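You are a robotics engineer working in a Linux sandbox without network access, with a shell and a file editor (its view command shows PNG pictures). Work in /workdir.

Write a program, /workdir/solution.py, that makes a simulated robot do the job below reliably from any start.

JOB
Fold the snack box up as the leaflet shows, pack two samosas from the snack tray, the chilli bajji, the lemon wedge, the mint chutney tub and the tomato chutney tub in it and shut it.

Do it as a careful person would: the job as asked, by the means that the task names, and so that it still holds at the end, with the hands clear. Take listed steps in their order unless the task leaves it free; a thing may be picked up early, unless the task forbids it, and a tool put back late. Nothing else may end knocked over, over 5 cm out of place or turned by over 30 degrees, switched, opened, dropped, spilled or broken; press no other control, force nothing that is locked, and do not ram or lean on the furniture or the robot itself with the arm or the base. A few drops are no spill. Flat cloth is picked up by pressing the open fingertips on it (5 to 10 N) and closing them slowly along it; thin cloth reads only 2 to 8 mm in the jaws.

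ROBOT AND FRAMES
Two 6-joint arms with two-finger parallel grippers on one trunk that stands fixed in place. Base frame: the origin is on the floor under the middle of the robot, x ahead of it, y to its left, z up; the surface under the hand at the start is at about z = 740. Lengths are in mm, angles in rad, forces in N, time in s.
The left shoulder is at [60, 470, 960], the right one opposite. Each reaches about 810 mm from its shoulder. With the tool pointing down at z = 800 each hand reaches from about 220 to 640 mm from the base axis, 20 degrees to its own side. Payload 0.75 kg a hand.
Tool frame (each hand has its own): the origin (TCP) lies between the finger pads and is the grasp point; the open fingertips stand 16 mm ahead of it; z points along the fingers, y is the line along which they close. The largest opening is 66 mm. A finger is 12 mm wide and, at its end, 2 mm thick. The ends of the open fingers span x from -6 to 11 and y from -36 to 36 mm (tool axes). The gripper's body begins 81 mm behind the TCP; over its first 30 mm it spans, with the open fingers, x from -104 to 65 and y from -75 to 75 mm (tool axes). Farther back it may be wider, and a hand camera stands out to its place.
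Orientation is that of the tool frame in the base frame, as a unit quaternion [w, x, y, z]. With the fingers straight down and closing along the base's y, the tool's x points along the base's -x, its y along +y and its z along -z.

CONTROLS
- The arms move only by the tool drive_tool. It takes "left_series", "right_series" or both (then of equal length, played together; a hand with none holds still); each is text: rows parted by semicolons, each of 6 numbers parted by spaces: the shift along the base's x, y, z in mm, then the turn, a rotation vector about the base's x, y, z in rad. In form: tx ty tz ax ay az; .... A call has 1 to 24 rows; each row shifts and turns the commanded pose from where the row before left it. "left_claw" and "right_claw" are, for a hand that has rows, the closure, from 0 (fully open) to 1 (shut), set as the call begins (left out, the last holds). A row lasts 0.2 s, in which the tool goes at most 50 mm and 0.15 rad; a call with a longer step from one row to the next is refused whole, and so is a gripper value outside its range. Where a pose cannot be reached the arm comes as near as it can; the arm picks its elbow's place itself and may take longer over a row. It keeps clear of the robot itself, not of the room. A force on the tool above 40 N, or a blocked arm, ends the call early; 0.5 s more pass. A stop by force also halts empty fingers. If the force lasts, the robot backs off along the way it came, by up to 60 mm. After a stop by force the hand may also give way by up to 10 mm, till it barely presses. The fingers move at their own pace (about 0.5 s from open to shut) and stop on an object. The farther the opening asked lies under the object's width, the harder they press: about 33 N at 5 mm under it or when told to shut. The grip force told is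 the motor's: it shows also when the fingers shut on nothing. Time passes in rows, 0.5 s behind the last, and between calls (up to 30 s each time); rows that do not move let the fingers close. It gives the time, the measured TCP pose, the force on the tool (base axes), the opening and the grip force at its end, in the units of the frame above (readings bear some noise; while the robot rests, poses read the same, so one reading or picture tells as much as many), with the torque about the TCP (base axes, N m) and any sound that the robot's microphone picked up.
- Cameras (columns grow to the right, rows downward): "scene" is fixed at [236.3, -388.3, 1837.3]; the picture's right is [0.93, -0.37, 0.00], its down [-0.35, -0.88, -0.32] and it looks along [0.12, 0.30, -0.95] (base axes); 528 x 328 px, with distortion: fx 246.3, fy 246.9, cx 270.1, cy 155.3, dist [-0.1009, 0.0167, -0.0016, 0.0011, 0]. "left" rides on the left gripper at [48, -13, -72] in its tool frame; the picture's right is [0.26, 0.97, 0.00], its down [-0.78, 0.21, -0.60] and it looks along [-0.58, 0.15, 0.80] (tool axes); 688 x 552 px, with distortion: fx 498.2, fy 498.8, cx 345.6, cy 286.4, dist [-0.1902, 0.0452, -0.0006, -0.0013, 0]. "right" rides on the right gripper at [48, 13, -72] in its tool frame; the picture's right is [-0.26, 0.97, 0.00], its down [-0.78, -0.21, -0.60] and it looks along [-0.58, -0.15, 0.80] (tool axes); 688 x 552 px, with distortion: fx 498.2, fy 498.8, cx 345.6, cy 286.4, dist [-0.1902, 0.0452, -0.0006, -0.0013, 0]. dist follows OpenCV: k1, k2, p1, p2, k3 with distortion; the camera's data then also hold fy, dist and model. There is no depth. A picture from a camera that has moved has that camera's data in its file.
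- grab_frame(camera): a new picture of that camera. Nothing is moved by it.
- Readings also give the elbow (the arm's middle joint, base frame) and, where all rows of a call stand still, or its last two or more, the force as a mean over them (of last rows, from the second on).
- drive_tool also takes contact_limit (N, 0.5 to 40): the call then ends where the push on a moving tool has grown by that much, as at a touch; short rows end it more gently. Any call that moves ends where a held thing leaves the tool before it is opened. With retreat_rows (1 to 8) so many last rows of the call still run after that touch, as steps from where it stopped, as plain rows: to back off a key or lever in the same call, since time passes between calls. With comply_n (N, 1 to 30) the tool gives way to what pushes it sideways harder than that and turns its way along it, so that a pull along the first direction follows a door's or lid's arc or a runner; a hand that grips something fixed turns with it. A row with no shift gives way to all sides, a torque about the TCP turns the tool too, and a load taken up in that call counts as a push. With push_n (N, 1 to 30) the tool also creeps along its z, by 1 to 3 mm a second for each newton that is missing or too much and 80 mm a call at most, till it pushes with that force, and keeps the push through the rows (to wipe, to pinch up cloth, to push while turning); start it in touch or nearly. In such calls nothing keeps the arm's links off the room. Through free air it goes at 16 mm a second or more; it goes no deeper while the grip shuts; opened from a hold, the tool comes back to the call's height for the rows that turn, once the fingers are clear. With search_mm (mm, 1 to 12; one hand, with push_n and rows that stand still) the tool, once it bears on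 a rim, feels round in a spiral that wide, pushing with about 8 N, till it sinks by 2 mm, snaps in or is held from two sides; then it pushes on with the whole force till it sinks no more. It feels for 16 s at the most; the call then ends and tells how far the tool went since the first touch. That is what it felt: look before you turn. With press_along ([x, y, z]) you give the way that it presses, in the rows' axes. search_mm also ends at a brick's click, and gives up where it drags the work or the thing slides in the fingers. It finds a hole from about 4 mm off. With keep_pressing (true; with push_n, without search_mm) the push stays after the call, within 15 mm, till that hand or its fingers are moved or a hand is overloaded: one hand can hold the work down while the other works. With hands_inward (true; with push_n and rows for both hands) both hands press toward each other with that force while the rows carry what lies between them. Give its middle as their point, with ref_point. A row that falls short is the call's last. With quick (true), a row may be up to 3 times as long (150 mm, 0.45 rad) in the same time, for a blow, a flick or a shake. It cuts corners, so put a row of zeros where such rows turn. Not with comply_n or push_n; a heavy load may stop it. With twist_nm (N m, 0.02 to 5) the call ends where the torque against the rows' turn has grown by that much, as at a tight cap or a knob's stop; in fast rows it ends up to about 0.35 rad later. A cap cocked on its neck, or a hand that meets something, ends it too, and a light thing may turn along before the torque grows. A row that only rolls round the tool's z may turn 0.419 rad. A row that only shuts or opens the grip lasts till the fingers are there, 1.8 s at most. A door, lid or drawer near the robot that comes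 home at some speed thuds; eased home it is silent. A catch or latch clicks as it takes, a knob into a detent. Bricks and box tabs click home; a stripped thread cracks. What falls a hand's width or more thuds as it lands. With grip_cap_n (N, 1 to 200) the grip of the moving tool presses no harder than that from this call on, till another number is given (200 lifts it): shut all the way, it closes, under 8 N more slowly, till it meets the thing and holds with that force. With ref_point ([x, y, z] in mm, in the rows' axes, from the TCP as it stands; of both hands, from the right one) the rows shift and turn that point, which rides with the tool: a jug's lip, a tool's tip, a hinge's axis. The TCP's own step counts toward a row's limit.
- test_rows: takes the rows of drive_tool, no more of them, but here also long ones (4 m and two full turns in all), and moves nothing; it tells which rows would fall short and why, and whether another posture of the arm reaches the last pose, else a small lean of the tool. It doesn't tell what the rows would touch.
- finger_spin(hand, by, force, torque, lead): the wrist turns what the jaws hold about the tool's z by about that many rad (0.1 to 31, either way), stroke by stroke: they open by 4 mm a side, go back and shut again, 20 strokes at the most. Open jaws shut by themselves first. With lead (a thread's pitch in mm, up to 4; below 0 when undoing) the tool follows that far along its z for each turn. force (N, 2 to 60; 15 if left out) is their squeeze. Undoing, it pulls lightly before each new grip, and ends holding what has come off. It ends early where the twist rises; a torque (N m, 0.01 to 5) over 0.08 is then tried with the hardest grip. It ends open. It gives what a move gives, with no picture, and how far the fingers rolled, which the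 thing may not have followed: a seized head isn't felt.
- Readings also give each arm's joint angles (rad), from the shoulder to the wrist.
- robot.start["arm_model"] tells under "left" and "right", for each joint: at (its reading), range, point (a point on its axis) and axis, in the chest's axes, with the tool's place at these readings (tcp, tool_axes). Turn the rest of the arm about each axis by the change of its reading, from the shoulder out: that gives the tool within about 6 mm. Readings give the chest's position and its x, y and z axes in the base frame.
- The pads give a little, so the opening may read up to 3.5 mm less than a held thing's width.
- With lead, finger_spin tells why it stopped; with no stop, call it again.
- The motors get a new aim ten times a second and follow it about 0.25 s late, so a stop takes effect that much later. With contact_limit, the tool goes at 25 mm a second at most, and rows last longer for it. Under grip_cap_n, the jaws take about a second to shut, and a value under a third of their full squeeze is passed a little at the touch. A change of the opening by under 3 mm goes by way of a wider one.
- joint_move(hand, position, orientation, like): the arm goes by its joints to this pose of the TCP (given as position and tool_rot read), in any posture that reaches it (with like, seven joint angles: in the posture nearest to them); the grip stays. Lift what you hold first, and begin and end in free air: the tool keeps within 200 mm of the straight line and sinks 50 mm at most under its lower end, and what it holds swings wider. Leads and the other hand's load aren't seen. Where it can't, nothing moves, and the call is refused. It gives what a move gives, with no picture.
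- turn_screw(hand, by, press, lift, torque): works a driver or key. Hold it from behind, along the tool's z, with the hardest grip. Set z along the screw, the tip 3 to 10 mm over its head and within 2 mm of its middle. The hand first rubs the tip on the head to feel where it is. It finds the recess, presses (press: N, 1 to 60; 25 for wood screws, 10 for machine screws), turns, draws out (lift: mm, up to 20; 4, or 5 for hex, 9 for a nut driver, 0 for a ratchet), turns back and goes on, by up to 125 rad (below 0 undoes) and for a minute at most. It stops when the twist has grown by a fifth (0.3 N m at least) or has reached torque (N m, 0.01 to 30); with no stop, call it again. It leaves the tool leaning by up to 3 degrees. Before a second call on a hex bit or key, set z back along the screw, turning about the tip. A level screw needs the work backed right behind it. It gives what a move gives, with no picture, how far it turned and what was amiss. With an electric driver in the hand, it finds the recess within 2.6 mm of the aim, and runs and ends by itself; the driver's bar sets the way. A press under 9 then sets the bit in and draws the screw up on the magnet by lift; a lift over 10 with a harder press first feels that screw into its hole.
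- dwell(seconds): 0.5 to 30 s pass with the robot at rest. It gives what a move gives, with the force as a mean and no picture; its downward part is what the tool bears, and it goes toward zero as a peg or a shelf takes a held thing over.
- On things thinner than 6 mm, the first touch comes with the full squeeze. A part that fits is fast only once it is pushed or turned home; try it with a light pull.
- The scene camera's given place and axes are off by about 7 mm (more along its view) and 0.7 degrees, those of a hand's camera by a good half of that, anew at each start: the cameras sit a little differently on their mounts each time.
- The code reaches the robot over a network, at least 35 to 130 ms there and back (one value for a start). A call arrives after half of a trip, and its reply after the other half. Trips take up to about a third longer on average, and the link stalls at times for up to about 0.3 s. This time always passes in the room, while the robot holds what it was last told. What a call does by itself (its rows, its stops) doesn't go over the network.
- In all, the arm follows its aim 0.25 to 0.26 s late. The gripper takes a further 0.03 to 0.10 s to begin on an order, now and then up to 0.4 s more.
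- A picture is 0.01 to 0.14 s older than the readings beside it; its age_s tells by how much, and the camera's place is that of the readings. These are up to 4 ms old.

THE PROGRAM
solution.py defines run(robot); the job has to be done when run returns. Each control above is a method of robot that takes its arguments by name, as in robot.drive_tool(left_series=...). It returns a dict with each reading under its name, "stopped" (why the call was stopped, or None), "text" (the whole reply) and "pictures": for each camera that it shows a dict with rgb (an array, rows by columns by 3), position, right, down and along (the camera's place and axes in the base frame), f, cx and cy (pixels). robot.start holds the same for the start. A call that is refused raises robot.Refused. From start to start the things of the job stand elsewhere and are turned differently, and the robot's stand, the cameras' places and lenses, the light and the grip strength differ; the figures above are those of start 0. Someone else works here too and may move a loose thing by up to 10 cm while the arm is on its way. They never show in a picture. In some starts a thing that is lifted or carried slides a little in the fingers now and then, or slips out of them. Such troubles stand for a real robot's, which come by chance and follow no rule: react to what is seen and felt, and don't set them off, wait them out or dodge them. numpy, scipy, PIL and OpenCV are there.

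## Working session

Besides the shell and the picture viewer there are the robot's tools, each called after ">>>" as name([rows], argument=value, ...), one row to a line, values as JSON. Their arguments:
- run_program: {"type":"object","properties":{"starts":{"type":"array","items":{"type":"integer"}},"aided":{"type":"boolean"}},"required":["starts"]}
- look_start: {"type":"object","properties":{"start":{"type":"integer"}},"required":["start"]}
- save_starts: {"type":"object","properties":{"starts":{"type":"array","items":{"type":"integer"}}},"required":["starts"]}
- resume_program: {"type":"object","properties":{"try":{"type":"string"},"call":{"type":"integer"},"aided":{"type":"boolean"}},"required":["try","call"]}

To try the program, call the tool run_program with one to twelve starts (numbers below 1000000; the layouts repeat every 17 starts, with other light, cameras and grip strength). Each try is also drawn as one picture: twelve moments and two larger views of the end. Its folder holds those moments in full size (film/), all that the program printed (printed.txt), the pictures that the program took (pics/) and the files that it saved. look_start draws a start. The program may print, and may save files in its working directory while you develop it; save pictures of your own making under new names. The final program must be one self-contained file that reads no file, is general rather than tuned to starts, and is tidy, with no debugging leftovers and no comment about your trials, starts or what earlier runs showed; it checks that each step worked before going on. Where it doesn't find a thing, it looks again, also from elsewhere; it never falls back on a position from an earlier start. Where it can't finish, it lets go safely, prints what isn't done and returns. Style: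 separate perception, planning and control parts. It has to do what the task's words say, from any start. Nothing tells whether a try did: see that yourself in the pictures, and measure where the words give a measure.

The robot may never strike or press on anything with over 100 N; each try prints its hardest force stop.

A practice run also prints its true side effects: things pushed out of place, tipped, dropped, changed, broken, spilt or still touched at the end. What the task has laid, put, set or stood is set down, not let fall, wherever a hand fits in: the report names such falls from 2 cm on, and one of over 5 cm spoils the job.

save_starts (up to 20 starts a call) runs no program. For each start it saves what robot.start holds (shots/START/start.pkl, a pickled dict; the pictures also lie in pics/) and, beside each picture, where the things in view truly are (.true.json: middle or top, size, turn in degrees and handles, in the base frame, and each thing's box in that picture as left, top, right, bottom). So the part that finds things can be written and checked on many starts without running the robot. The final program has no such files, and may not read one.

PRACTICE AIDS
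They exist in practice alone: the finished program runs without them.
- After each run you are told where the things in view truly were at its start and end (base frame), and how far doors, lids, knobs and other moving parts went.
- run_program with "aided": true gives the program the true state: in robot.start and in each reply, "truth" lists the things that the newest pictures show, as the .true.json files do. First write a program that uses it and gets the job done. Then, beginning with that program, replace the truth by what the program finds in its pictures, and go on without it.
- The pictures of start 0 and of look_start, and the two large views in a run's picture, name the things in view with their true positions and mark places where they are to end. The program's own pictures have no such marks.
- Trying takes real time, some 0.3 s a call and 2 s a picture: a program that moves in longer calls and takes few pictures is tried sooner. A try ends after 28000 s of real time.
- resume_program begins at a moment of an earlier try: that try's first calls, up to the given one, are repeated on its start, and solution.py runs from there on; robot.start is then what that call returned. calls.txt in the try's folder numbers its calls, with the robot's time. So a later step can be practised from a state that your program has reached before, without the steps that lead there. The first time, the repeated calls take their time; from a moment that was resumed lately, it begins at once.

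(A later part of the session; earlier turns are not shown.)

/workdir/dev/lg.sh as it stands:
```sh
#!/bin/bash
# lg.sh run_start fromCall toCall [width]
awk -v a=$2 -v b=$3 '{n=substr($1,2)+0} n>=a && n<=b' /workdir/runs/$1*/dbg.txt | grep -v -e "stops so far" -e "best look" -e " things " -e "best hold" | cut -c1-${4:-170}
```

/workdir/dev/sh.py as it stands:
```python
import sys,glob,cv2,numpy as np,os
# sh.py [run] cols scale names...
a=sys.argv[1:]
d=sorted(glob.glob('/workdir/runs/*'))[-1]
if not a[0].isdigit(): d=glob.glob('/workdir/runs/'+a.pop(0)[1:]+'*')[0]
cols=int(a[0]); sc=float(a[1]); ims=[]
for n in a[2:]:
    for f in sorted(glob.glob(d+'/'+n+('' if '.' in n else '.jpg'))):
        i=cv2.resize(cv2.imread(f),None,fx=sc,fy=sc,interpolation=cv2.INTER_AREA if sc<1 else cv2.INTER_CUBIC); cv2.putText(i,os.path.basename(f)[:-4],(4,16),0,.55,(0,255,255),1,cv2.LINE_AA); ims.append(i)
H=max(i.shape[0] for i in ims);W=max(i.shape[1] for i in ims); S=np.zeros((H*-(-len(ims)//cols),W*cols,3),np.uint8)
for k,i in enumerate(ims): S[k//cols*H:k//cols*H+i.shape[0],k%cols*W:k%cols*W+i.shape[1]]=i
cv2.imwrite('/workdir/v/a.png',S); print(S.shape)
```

```bash
cd /workdir; for r in runs/067_* runs/066_start{24,25,26,27,28,31}; do echo -n "${r#runs/} "; awk '/STEP 9/{p=1} /STEP 10/{p=0} p' $r/dbg.txt | grep -e " hold l" -e "lifted r" -e "pinch l" | head -3 | sed 's/^\[[0-9]*\] //; s/ w .*//' | tr -s ' ' | tr '\n' ';' | cut -c1-210; echo; done; ls runs/067_start34/film; sed -n 297,314p runs/067_start34/calls.txt
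```

```text
067_start23 pinch l [-12. 97. 21.] lag [0.6 0.4 0.7] ex [2. 1. 2.];hold l [-9. 96. 20.] lag [-2. -0.1 1.4] ex [ -1. 0. -14.];lifted r [ -5. 24. 261.] lag [-3.1 -4.3 0.8] ex [-0. 0. 1.];

067_start29 pinch l [-11. 99. 21.] lag [ 0.9 -1.4 0.2] ex [2. 1. 2.];hold l [-9. 98. 21.] lag [-1.1 -1.6 0.3] ex [ 1. 0. -14.];lifted r [ -5. 22. 262.] lag [-2.2 -2.1 -0.7] ex [ 1. 0. -1.];

067_start30 
067_start34 pinch l [-11. 97. 21.] lag [0.8 0.1 0.3] ex [1. 0. 1.];hold l [ 2. 101. 7.] lag [-11.7 -5.3 14.9] ex [ 1. 1. -4.];lifted r [ -3. 23. 262.] lag [-4.2 -2.7 0.1] ex [-1. 1. 1.];

067_start35 pinch l [-25. 97. 21.] lag [-0.4 -0.1 0.4] ex [2. 1. 2.];hold l [-23. 99. 21.] lag [-2.1 -3.2 0.7] ex [ -0. -0. -15.];lifted r [ -5. 24. 262.] lag [-2.5 -3.6 -0.2] ex [ 1. -0. -0.];

067_start36 pinch l [-12. 97. 21.] lag [1.8 0.7 0. ] ex [2. 1. 2.];hold l [-9. 97. 21.] lag [-0.8 -1.4 0.4] ex [ 0. -0. -14.];lifted r [ -7. 22. 262.] lag [-1.1 -2.5 -0.7] ex [-1. 1. 0.];

067_start38 pinch l [-10. 98. 22.] lag [-0.2 -0.5 -0.1] ex [2. 1. 1.];hold l [-10. 97. 21.] lag [ 0.1 -0.7 0.1] ex [ 1. 0. -14.];lifted r [ -4. 23. 262.] lag [-3.6 -2.7 0.1] ex [-0. 0. 1.];

067_start39 pinch l [-11. 97. 22.] lag [ 0.5 0.1 -0.6] ex [2. 1. 1.];hold l [-9. 97. 22.] lag [-1.5 -1.1 -0.5] ex [ -1. -1. -17.];lifted r [ -7. 23. 260.] lag [-1.1 -3.3 1.2] ex [-2. 2. 2.];

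067_start41 pinch l [-10. 97. 20.] lag [-0.5 0.2 1.3] ex [2. 1. 3.];hold l [ -2. 100. 14.] lag [-8.3 -3.9 7.8] ex [ -2. -1. -11.];lifted r [ -5. 22. 261.] lag [-2.2 -1.6 0.9] ex [0. 1. 1.];

067_start44 pinch l [-10. 97. 22.] lag [ 0.1 -0.1 -0.1] ex [-0. 0. 1.];hold l [-8. 97. 21.] lag [-2. -1.3 -0. ] ex [ -2. -1. -16.];lifted r [ -8. 51. 261.] lag [ 0.2 -0.6 0.2] ex [-0. 1. 0.];

067_start45 pinch l [-26. 97. 21.] lag [ 1. -0.2 0. ] ex [1. 0. 1.];hold l [-25. 97. 22.] lag [-0.2 -1.3 -0.1] ex [ -0. 0. -13.];lifted r [ -6. 23. 261.] lag [-1.9 -3. 0.8] ex [-2. 2. 2.];

067_start50 pinch l [-12. 98. 22.] lag [ 2.4 -0.8 -0.8] ex [ 1. -0. 0.];hold l [-12. 97. 22.] lag [ 2.7 -2. -0.6] ex [ 2. 0. -13.];lifted r [ -7. 22. 263.] lag [-1. -2.4 -1.4] ex [-1. 1. 0.];

066_start24 pinch l [-10. 97. 20.] lag [0.4 0.4 1. ] ex [2. 1. 1.];hold l [-7. 98. 20.] lag [-2.6 -1.9 1.1] ex [ 1. 0. -14.];lifted r [ -5. 22. 260.] lag [-2.6 -1.8 1.4] ex [-2. 1. 1.];

066_start25 pinch l [-10. 98. 22.] lag [ 0.2 -0.6 -0.5] ex [1. 0. 0.];hold l [-9. 97. 22.] lag [-1.3 -1.4 -0.2] ex [ 0. 0. -15.];lifted r [ -6. 23. 261.] lag [-1.5 -3.3 1.1] ex [-1. 1. 0.];

066_start26 pinch l [-12. 97. 21.] lag [2. 0.2 0.4] ex [2. 0. 2.];hold l [-9. 97. 21.] lag [-1.7 -1.6 0.6] ex [ -0. -0. -14.];lifted r [ -6. 22. 261.] lag [-2. -2.4 0.6] ex [-1. 1. 1.];

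066_start27 pinch l [-12. 97. 22.] lag [ 1.8 -0.4 -0.1] ex [ 1. -0. 1.];hold l [-9. 97. 21.] lag [-1.1 -1.2 0.2] ex [ 0. 0. -14.];lifted r [ -5. 51. 261.] lag [-2.7 -1.3 1.1] ex [-2. 1. 2.];

066_start28 pinch l [-11. 97. 21.] lag [ 0.9 0.3 -0. ] ex [1. 0. 1.];hold l [-10. 97. 22.] lag [-0.4 -0.8 -0.1] ex [ 1. 1. -13.];lifted r [ -6. 23. 261.] lag [-1.6 -3. 0.3] ex [-1. 1. 1.];

066_start31 pinch l [-11. 98. 22.] lag [ 1. -0.9 -0.6] ex [-1. -1. -1.];hold l [-9. 98. 22.] lag [-0.7 -2.6 -0.3] ex [ -0. -1. -16.];lifted r [ -5. 22. 262.] lag [-2.9 -1.5 -0.5] ex [-2. 2. 1.];

00_0s.png
01_35s.png
02_71s.png
03_132s.png
04_193s.png
05_272s.png
06_382s.png
07_541s.png
08_706s.png
09_861s.png
10_965s.png
11_1106s.png
297 761.3 s drive_tool
298 763.3 s drive_tool
299 764.5 s drive_tool
300 767.5 s drive_tool
301 772.2 s drive_tool
302 776.6 s drive_tool
303 781.0 s drive_tool
304 788.7 s dwell
305 792.3 s drive_tool
306 795.9 s drive_tool
307 798.0 s drive_tool
308 800.4 s drive_tool
309 801.4 s drive_tool
310 803.2 s drive_tool
311 807.3 s drive_tool
312 811.7 s drive_tool
313 811.8 s grab_frame
314 817.1 s drive_tool
```

```bash
cd /workdir; awk '$2>852 && $2<872 || $2>958 && $2<972' runs/067_start34/calls.txt | tr '\n' ';'; python - <<'E'
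import cv2,numpy as np
ims=[cv2.imread('runs/067_start34/film/'+n) for n in ('09_861s.png','10_965s.png')]
print(ims[0].shape)
b=[cv2.imread('runs/067_start34/%s.jpg'%n) for n in ('293','313')]
top=np.hstack([cv2.resize(i,(688,int(i.shape[0]*688/i.shape[1]))) for i in ims])
cv2.imwrite('v/a.png',np.vstack([top,np.hstack(b)]))
E
```

```text
328 854.5 s drive_tool;329 856.5 s drive_tool;330 857.5 s drive_tool;331 859.8 s drive_tool;332 861.0 s drive_tool;333 864.0 s drive_tool;334 868.7 s drive_tool;366 960.4 s drive_tool;367 965.1 s drive_tool;368 969.5 s drive_tool;(400, 640, 3)
```

View /workdir/v/a.png

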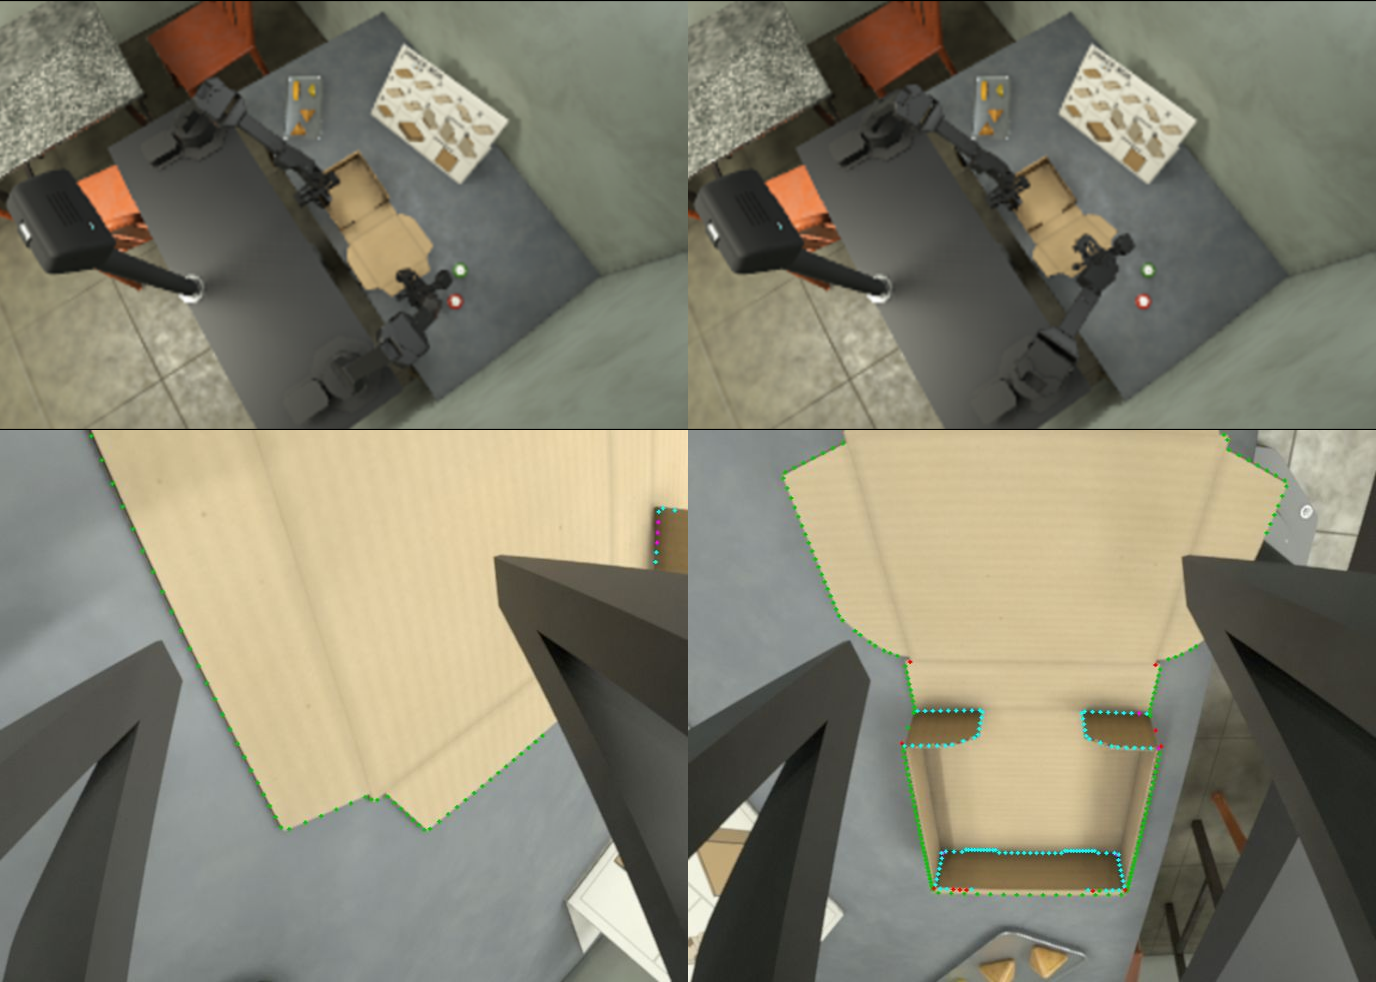

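```bash
cd /workdir; bash dev/lg.sh 067_start30 158 262 140 | grep -v -e "best " | head -70; echo; bash dev/lg.sh 067_start29 150 215 140 | grep -e turn -e "look" -e doubled| grep -v best | head -24
```

```text
[159] under l [160.   1.  23.] lag [-0.  -1.4 -0.1] ex [-0. -1.  1.] w 66.1 sq 0
[160] hold r [-68.  97.  20.] lag [-0.1 -1.1  1.9] ex [  0.   2. -17.] w 1.7 sq 27
[162] lifted l [33.  1. 38.] lag [-5.9 -1.2  1.1] ex [  2.  -2. -10.] w 65.1 sq 0
[171] look l 107/118 at 396 -0 89 err 2.5 2.4 0.1 f=54 top=58 inner=15 | inner=17 top=56 f=49
[172] ==== STEP 6 turn the inner wall down wall 925 cpu 17
[174] hold r [-60.   2.   4.] lag [ 0.2 -1.6  0. ] ex [ -0.  -0. -20.] w 0.0 sq 21
[176] look l 75/84 at 396 -1 89 err 2.2 2.4 0.1 inner=13 | 
[181] turn l [161.  -1.  76.] lag [ 0.8  1.  -1.3] ex [-1. -1. -2.] w 54.3 sq 0
[182] turn l [114.  -1.  74.] lag [-0.2  1.2 -0.7] ex [-1.  0. -2.] w 53.9 sq 0
[183] turn l [90. -1. 60.] lag [-3.5  1.  -0.4] ex [-2. -1. -4.] w 53.8 sq 0
[184] turn l [85. -1. 49.] lag [-2.   0.9  0.8] ex [-1. -1. -7.] w 52.7 sq 0
[185] turn l [85. -1. 41.] lag [-3.   1.2 -3.2] ex [ -0.  -1. -16.] w 50.1 sq 1
[186] turn l [83. -1. 38.] lag [  1.3   1.1 -11.2] ex [ -1.  -3. -21.] w 44.3 sq 0
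[187] turn l [81. -2. 35.] lag [  5.4   1.5 -14.4] ex [  2.  -2. -20.] w 36.3 sq 0
[187] TROUBLE the jaws have not got astride the front wall
[202] look l 165/170 at 397 -2 89 err 0.4 2.2 0.0 f=52 top=65 inner=21 | inner=35
[202] look r 140/152 at 397 -2 89 err 0.4 2.2 0.0  | 
[204] hold r [-60.   0.   4.] lag [ 0.2 -0.1  0.2] ex [  0.   0. -18.] w 0.0 sq 21
[206] look l 78/88 at 397 -1 89 err 0.4 2.4 0.0  | 
[211] turn l [113.   1.  47.] lag [-0.5 -1.1 -0.4] ex [-1. -1. -1.] w 56.2 sq 0
[212] turn l [78. -2. 50.] lag [-2.4  1.6 -3.7] ex [-8. -3. -6.] w 57.8 sq 13
[213] turn l [81. -3. 40.] lag [-4.6  3.1 -0.9] ex [-7. -1. -6.] w 49.3 sq 17
[214] turn l [81. -4. 34.] lag [-1.9  3.6 -3.4] ex [ -3.  -1. -10.] w 45.4 sq 22
[215] turn l [80. -4. 31.] lag [  2.7   3.9 -10.4] ex [  1.  -1. -16.] w 41.8 sq 25
[216] turn l [80. -4. 30.] lag [  7.9   4.  -12.9] ex [  5.   0. -15.] w 41.5 sq 24
[218] doubled l [78. -4. 31.] lag [  2.    0.2 -13.3] ex [ -4.  -4. -13.] w 41.6 sq 24
[220]    ! stopped in row 1 (left hand): the held thing left the tool; the commanded pose is now the measured one
[223] doubled l [ 84. -10.  19.] lag [-6.6  6.  -1.3] ex [-3. -0. -2.] w 16.0 sq 4
[224]    ! stopped in row 5 (left hand): the held thing left the tool; the commanded pose is now the measured one
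[228] doubled l [87. -9. 13.] lag [-2.7 -1.4  3.9] ex [-1. -1. -3.] w 11.0 sq 5
[229]    ! stopped in row 1 (left hand): the held thing left the tool; the commanded pose is now the measured one
[233] doubled l [88. -7. 13.] lag [-0.4 -2.2  4.1] ex [-1. -1. -3.] w 10.5 sq 24
[235] eased l [87. -7. 13.] lag [0.1 0.1 4.6] ex [ 2.  2. -7.] w 10.7 sq 17
[237] eased l [87. -7. 13.] lag [ 0.1 -0.1  4.7] ex [ 1.  1. -8.] w 10.7 sq 14
[239] eased l [87. -7. 13.] lag [ 0.1 -0.1  4.7] ex [ 1.  1. -8.] w 11.0 sq 8
[241] eased l [88. -6. 12.] lag [-0.2 -0.6  5.3] ex [ 2.  1. -7.] w 11.2 sq 3
[243] eased l [88. -6. 12.] lag [-0.1 -0.6  5.3] ex [ 2.  2. -6.] w 11.0 sq 9
[245] eased l [87. -6. 12.] lag [ 0.2 -0.6  5. ] ex [ 2.  2. -7.] w 13.2 sq 2
[248] doubled l [84. -5. 19.] lag [ 2.1 -0.1 -1.5] ex [ 0. -0. -1.] w 20.4 sq 1
[250] doubled l [85. -6. 21.] lag [-1.2  1.4 -3.1] ex [-2. -1. -4.] w 14.3 sq 4
[252]    ! stopped in row 1 (left hand): the held thing left the tool; the commanded pose is now the measured one
[255] doubled l [88. -5. 12.] lag [-2.6 -0.4  5.6] ex [-0.  0. -1.] w 11.3 sq 4
[257] doubled l [89. -3. 13.] lag [-1.4 -2.5  4.5] ex [ 1.  1. -0.] w 11.3 sq 4
[259] eased l [89. -3. 12.] lag [ 0.2 -0.3  5.6] ex [ 2.  2. -6.] w 10.5 sq 15
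[261] eased l [89. -3. 12.] lag [ 0.2 -0.3  5.6] ex [ 2.  2. -6.] w 10.5 sq 13

[158] look l 151/165 at 384 -8 90 err 0.4 -0.9 0.4 fear-=91 | Lfear=87
[161] look l 124/133 at 384 -8 90 err 0.4 -0.9 0.5  | 
[164] look l 37/39 at 384 -9 90 err -0.1 -1.0 0.5  | 
[182] look l 113/114 at 383 -9 90 err 0.5 -1.4 0.4 f=53 top=58 inner=15 side+=81 | inner=16 top=57 f=49
[183] ==== STEP 6 turn the inner wall down wall 1017 cpu 18
[188] look l 83/84 at 383 -10 90 err 0.2 -1.2 0.4  | Rside=85
[193] turn l [162.  -0.  75.] lag [0.1 0.1 0.1] ex [ 0. -0.  0.] w 54.1 sq 0
[194] turn l [113.   1.  72.] lag [ 0.9 -0.6  1. ] ex [-1.  0. -0.] w 54.0 sq 0
[195] turn l [88.  0. 58.] lag [-1.5 -0.3  2.1] ex [ 1.  1. -0.] w 53.7 sq 0
[196] turn l [84.  0. 49.] lag [-1.2 -0.3  0.9] ex [ 0. -0. -6.] w 52.5 sq 0
[197] turn l [87.  0. 33.] lag [-5.3 -0.5  5.4] ex [ 2.  1. -7.] w 49.8 sq 1
[198] turn l [88.  0. 23.] lag [-3.9 -0.5  3.9] ex [ 3.  1. -7.] w 44.8 sq 2
[199] turn l [87.  0. 18.] lag [-1.4 -0.4  2.6] ex [ 3.  0. -5.] w 35.9 sq 1
[200] turn l [86.  0. 18.] lag [ 3.1 -0.4 -1. ] ex [ 4.  0. -6.] w 28.5 sq 2
[202] doubled l [83. -1. 22.] lag [ 2.4  0.9 -4.9] ex [-0. -0. -4.] w 22.8 sq 16
[204] doubled l [83. -1. 22.] lag [-0.1  0.3 -5. ] ex [-2. -2. -5.] w 22.6 sq 26
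[206] doubled l [83. -1. 23.] lag [-0.   0.6 -5.1] ex [-1. -1. -9.] w 21.8 sq 24
[208] doubled l [84. -1. 23.] lag [-0.2 -0.1 -5.2] ex [ -2.  -2. -10.] w 21.0 sq 22
[210] doubled l [84. -1. 23.] lag [-0.3  0.1 -5.2] ex [ -2.  -2. -10.] w 20.2 sq 26
[212] doubled l [85. -1. 23.] lag [-1.1 -0.1 -5.1] ex [-1. -1. -9.] w 18.8 sq 22
```

```bash
cd /workdir; ls runs/067_start30/*.jpg | sed 's/.*\///' | tr '\n' ' ' | cut -c150-; grep "look l" runs/067_start30/dbg.txt | tail -12 | cut -c1-140; python dev/sh.py r067_start30 2 1 176 202 206 328
```

```text
40_.jpg 044.jpg 062.jpg 074.jpg 079.jpg 093.jpg 098.jpg 117.jpg 133.jpg 148.jpg 148_.jpg 150.jpg 153.jpg 171.jpg 176.jpg 202.jpg 202_.jpg 206.jpg 328.jpg 342.jpg 342_.jpg 346.jpg 462.jpg 476.jpg 476_.jpg 480.jpg 603.jpg 
[153] look l 37/39 at 396 -0 90 err -0.5 2.3 0.6  | 
[171] look l 107/118 at 396 -0 89 err 2.5 2.4 0.1 f=54 top=58 inner=15 | inner=17 top=56 f=49
[176] look l 75/84 at 396 -1 89 err 2.2 2.4 0.1 inner=13 | 
[202] look l 165/170 at 397 -2 89 err 0.4 2.2 0.0 f=52 top=65 inner=21 | inner=35
[206] look l 78/88 at 397 -1 89 err 0.4 2.4 0.0  | 
[328] look l 67/78 at 401 -5 88 err -0.4 2.4 0.6 f=54 top=51 inner=54 | inner=66 top=43 f=52
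[342] look l 154/160 at 401 -4 88 err 0.2 2.1 0.5 top=53 fear-=90 | 
[346] look l 77/85 at 401 -4 88 err 0.2 2.1 0.5  | 
[462] look l 75/81 at 405 -8 86 err -0.4 1.8 -0.2  | 
[476] look l 161/168 at 406 -6 86 err 0.7 2.1 -0.2  | 
[480] look l 77/86 at 406 -6 86 err 0.7 2.3 -0.1  | 
[603] look l 76/82 at 409 -10 85 err -0.4 1.7 -0.3 top=60 inner=39 | 
(1104, 1376, 3)
```

View /workdir/v/a.png

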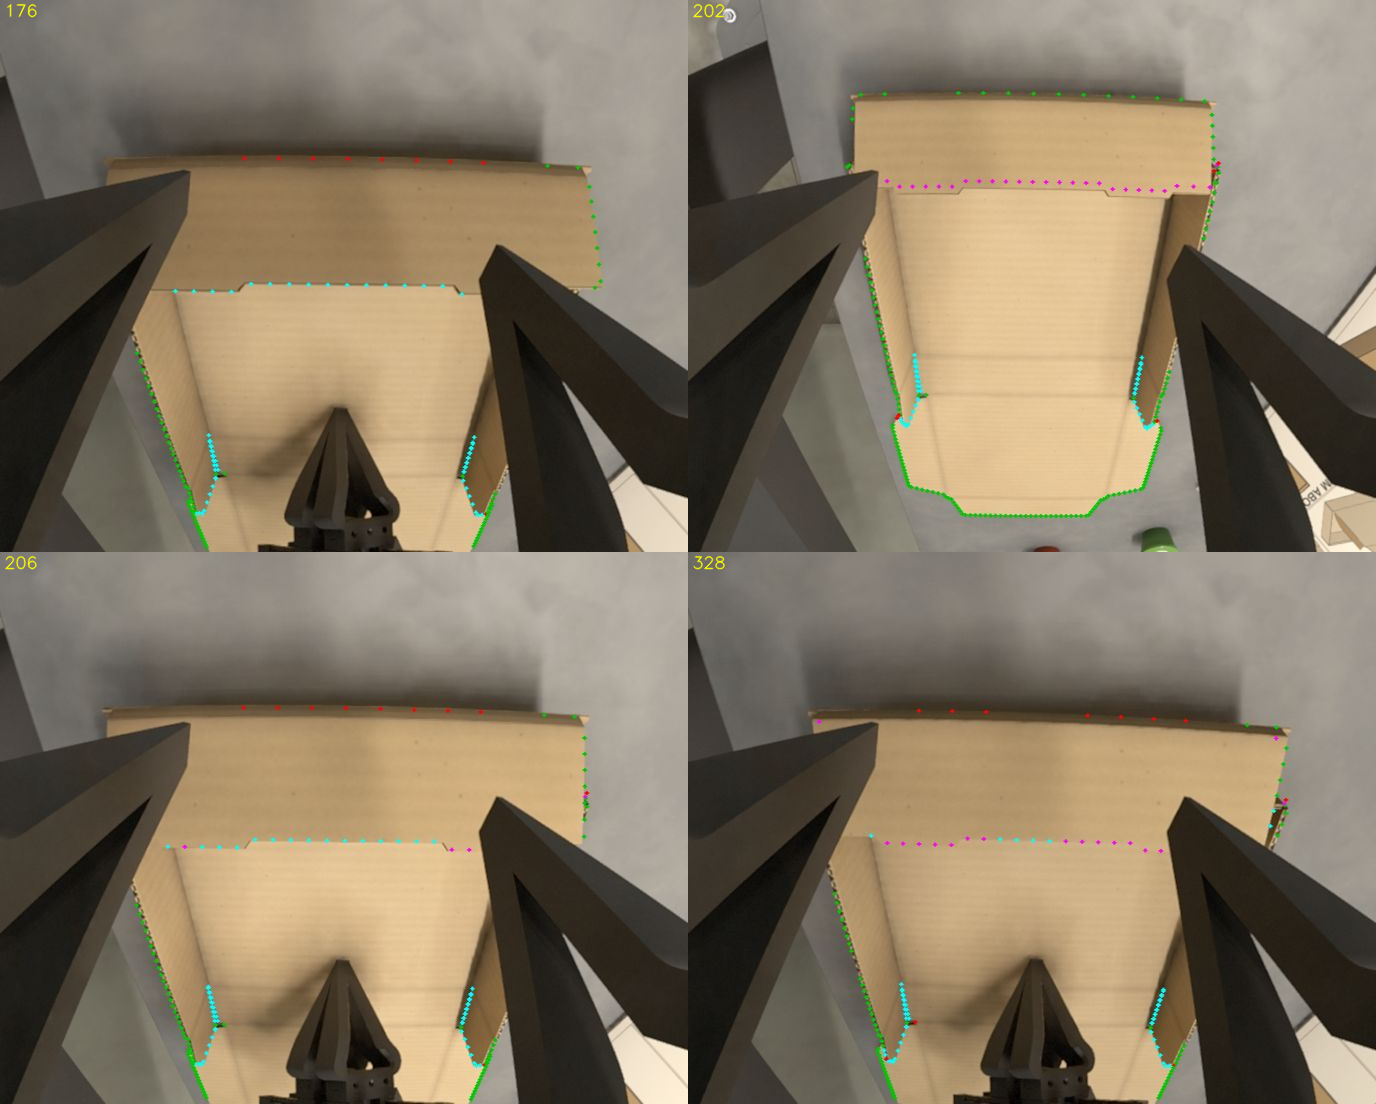

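```bash
cd /workdir; python - <<'E'
import re,glob
for d in sorted(glob.glob('runs/06[67]_*')):
    st={}; md={}; rows=[]; on=False
    for l in open(d+'/dbg.txt'):
        if 'STEP 6' in l: on=True
        if 'STEP 7' in l or ('TROUBLE' in l and on): break
        if ' look ' in l and '|' in l and not rows:
            a,b=l.split('|')
            st.update(re.findall(r'(\w+)=(-?\d+)',b)); md.update(re.findall(r'([\w+-]+)=(-?\d+)',a)); err=re.search(r'err (\S+)',l)
        if on and ' turn l' in l:
            v=[float(x) for x in re.findall(r'-?\d+\.?\d*',l.split('turn l')[1])]; rows.append('%.0f,%.0f:%.0f'%(v[0],v[2],v[8]))
    if rows: print(d[5:], 'T',[st.get(k) for k in ('Rfear','Lfear','Rside','Lside')],'M',[md.get(k) for k in ('fear+','fear-','side+','side-')],err and err.group(1),' '.join(rows[2:7]))
E
```

```text
066_start18 T ['88', '88', '84', '83'] M ['92', '91', '81', '81'] -1.6 89,60:-3 85,50:-6 87,38:-12 89,24:-8 87,20:-5
066_start21 T ['89', '88', '85', '83'] M ['91', '90', '82', '80'] -1.8 90,59:-1 86,49:-6 88,34:-10 89,23:-8 88,19:-7
066_start24 T ['88', '87', '86', '82'] M ['91', '90', '82', '80'] -1.3 88,59:-1 85,49:-5 86,36:-9 89,24:-9 88,21:-7
066_start25 T ['88', '88', '86', '83'] M ['91', '90', '83', '80'] -2.2 89,59:-3 84,49:-5 86,37:-11 88,24:-9 90,18:-7
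066_start26 T ['89', '87', '85', '82'] M ['91', '91', '82', '79'] 0.5 89,59:-3 84,47:-4 86,36:-11 89,23:-8 88,19:-6
066_start27 T ['87', '89', '84', '82'] M ['90', '91', '81', '78'] 2.7 89,60:-4 84,50:-6 86,37:-12 88,24:-8 87,19:-6
066_start28 T ['88', '88', '84', '82'] M ['90', '90', '81', '80'] -1.2 88,60:-3 83,49:-6 85,39:-13 84,33:-16 87,20:-6
066_start31 T ['88', '88', '84', '83'] M ['91', '90', '80', '81'] 1.5 89,59:-2 85,50:-6 88,36:-11 89,23:-8 88,20:-6
066_start32 T ['88', '87', '85', '82'] M ['90', '91', '82', '80'] -1.7 89,59:-1 84,49:-5 85,41:-15 84,37:-22 88,19:-5
066_start33 T ['88', '87', '83', '82'] M ['91', '90', '80', '79'] -0.3 89,59:-2 85,50:-6 86,40:-15 87,26:-9 88,20:-5
067_start23 T ['88', '88', '85', '82'] M ['91', '90', '81', '80'] -0.6 88,60:-1 83,50:-5 85,38:-13 88,24:-8 86,20:-5
067_start29 T ['88', '87', '85', '83'] M ['91', '91', '81', '81'] 0.2 88,58:-0 84,49:-6 87,33:-7 88,23:-7 87,18:-5
067_start30 T ['89', '88', '85', '82'] M ['91', '92', '82', '80'] 2.2 90,60:-4 85,49:-7 85,41:-16 83,38:-21 81,35:-20
067_start34 T ['88', '87', '85', '82'] M ['90', '90', '82', '79'] 1.7 89,59:-2 85,49:-5 86,40:-14 88,23:-8 87,19:-6
067_start35 T ['88', '88', '84', '82'] M ['90', '91', '81', '81'] -0.9 90,59:-2 85,50:-6 87,38:-12 89,23:-7 88,19:-5
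067_start36 T ['88', '88', '85', '83'] M ['90', '90', '81', '80'] -2.6 90,58:-2 86,50:-6 88,35:-10 89,23:-7 89,18:-4
067_start38 T ['89', '88', '86', '83'] M ['91', '90', '83', '80'] -0.8 89,58:-1 85,48:-4 86,40:-14 88,24:-9 89,18:-6
067_start39 T ['88', '88', '85', '82'] M ['90', '91', '82', '80'] 0.4 90,58:-1 85,49:-5 87,36:-10 89,23:-6 89,19:-5
067_start41 T ['88', '88', '83', '82'] M ['91', '91', '80', '79'] -0.6 89,58:-2 84,49:-6 85,40:-15 84,36:-20 88,19:-6
067_start44 T ['87', '88', '84', '82'] M ['89', '92', '81', '81'] 2.1 90,59:-2 85,51:-7 86,40:-15 84,36:-21 89,18:-5
067_start45 T ['88', '88', '85', '82'] M ['92', '92', '82', '79'] -1.0 89,58:0 85,48:-4 86,35:-8 89,23:-7 88,19:-6
067_start50 T ['88', '88', '87', '82'] M ['90', '90', '82', '80'] -2.4 90,59:-2 85,49:-6 86,36:-11 88,25:-10 86,20:-8
```

```bash
cd /workdir && ls && wc -l src/* && ls runs | tail -30
```

```text
dev
pics
runs
shots
solution.py
src
src_v1
start0
v
   403 src/a_geometry.py
   619 src/b_perception.py
   230 src/c_control.py
   315 src/d_planning.py
   323 src/e_folding.py
   136 src/f_packing.py
   831 src/g_job.py
  2857 total
060_start9
061_start2
062_start2
063_start2
064_start2
065_start2
066_start18
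066_start21
066_start23
066_start24
066_start25
066_start26
066_start27
066_start28
066_start30
066_start31
066_start32
066_start33
067_start23
067_start29
067_start30
067_start34
067_start35
067_start36
067_start38
067_start39
067_start41
067_start44
067_start45
067_start50
```

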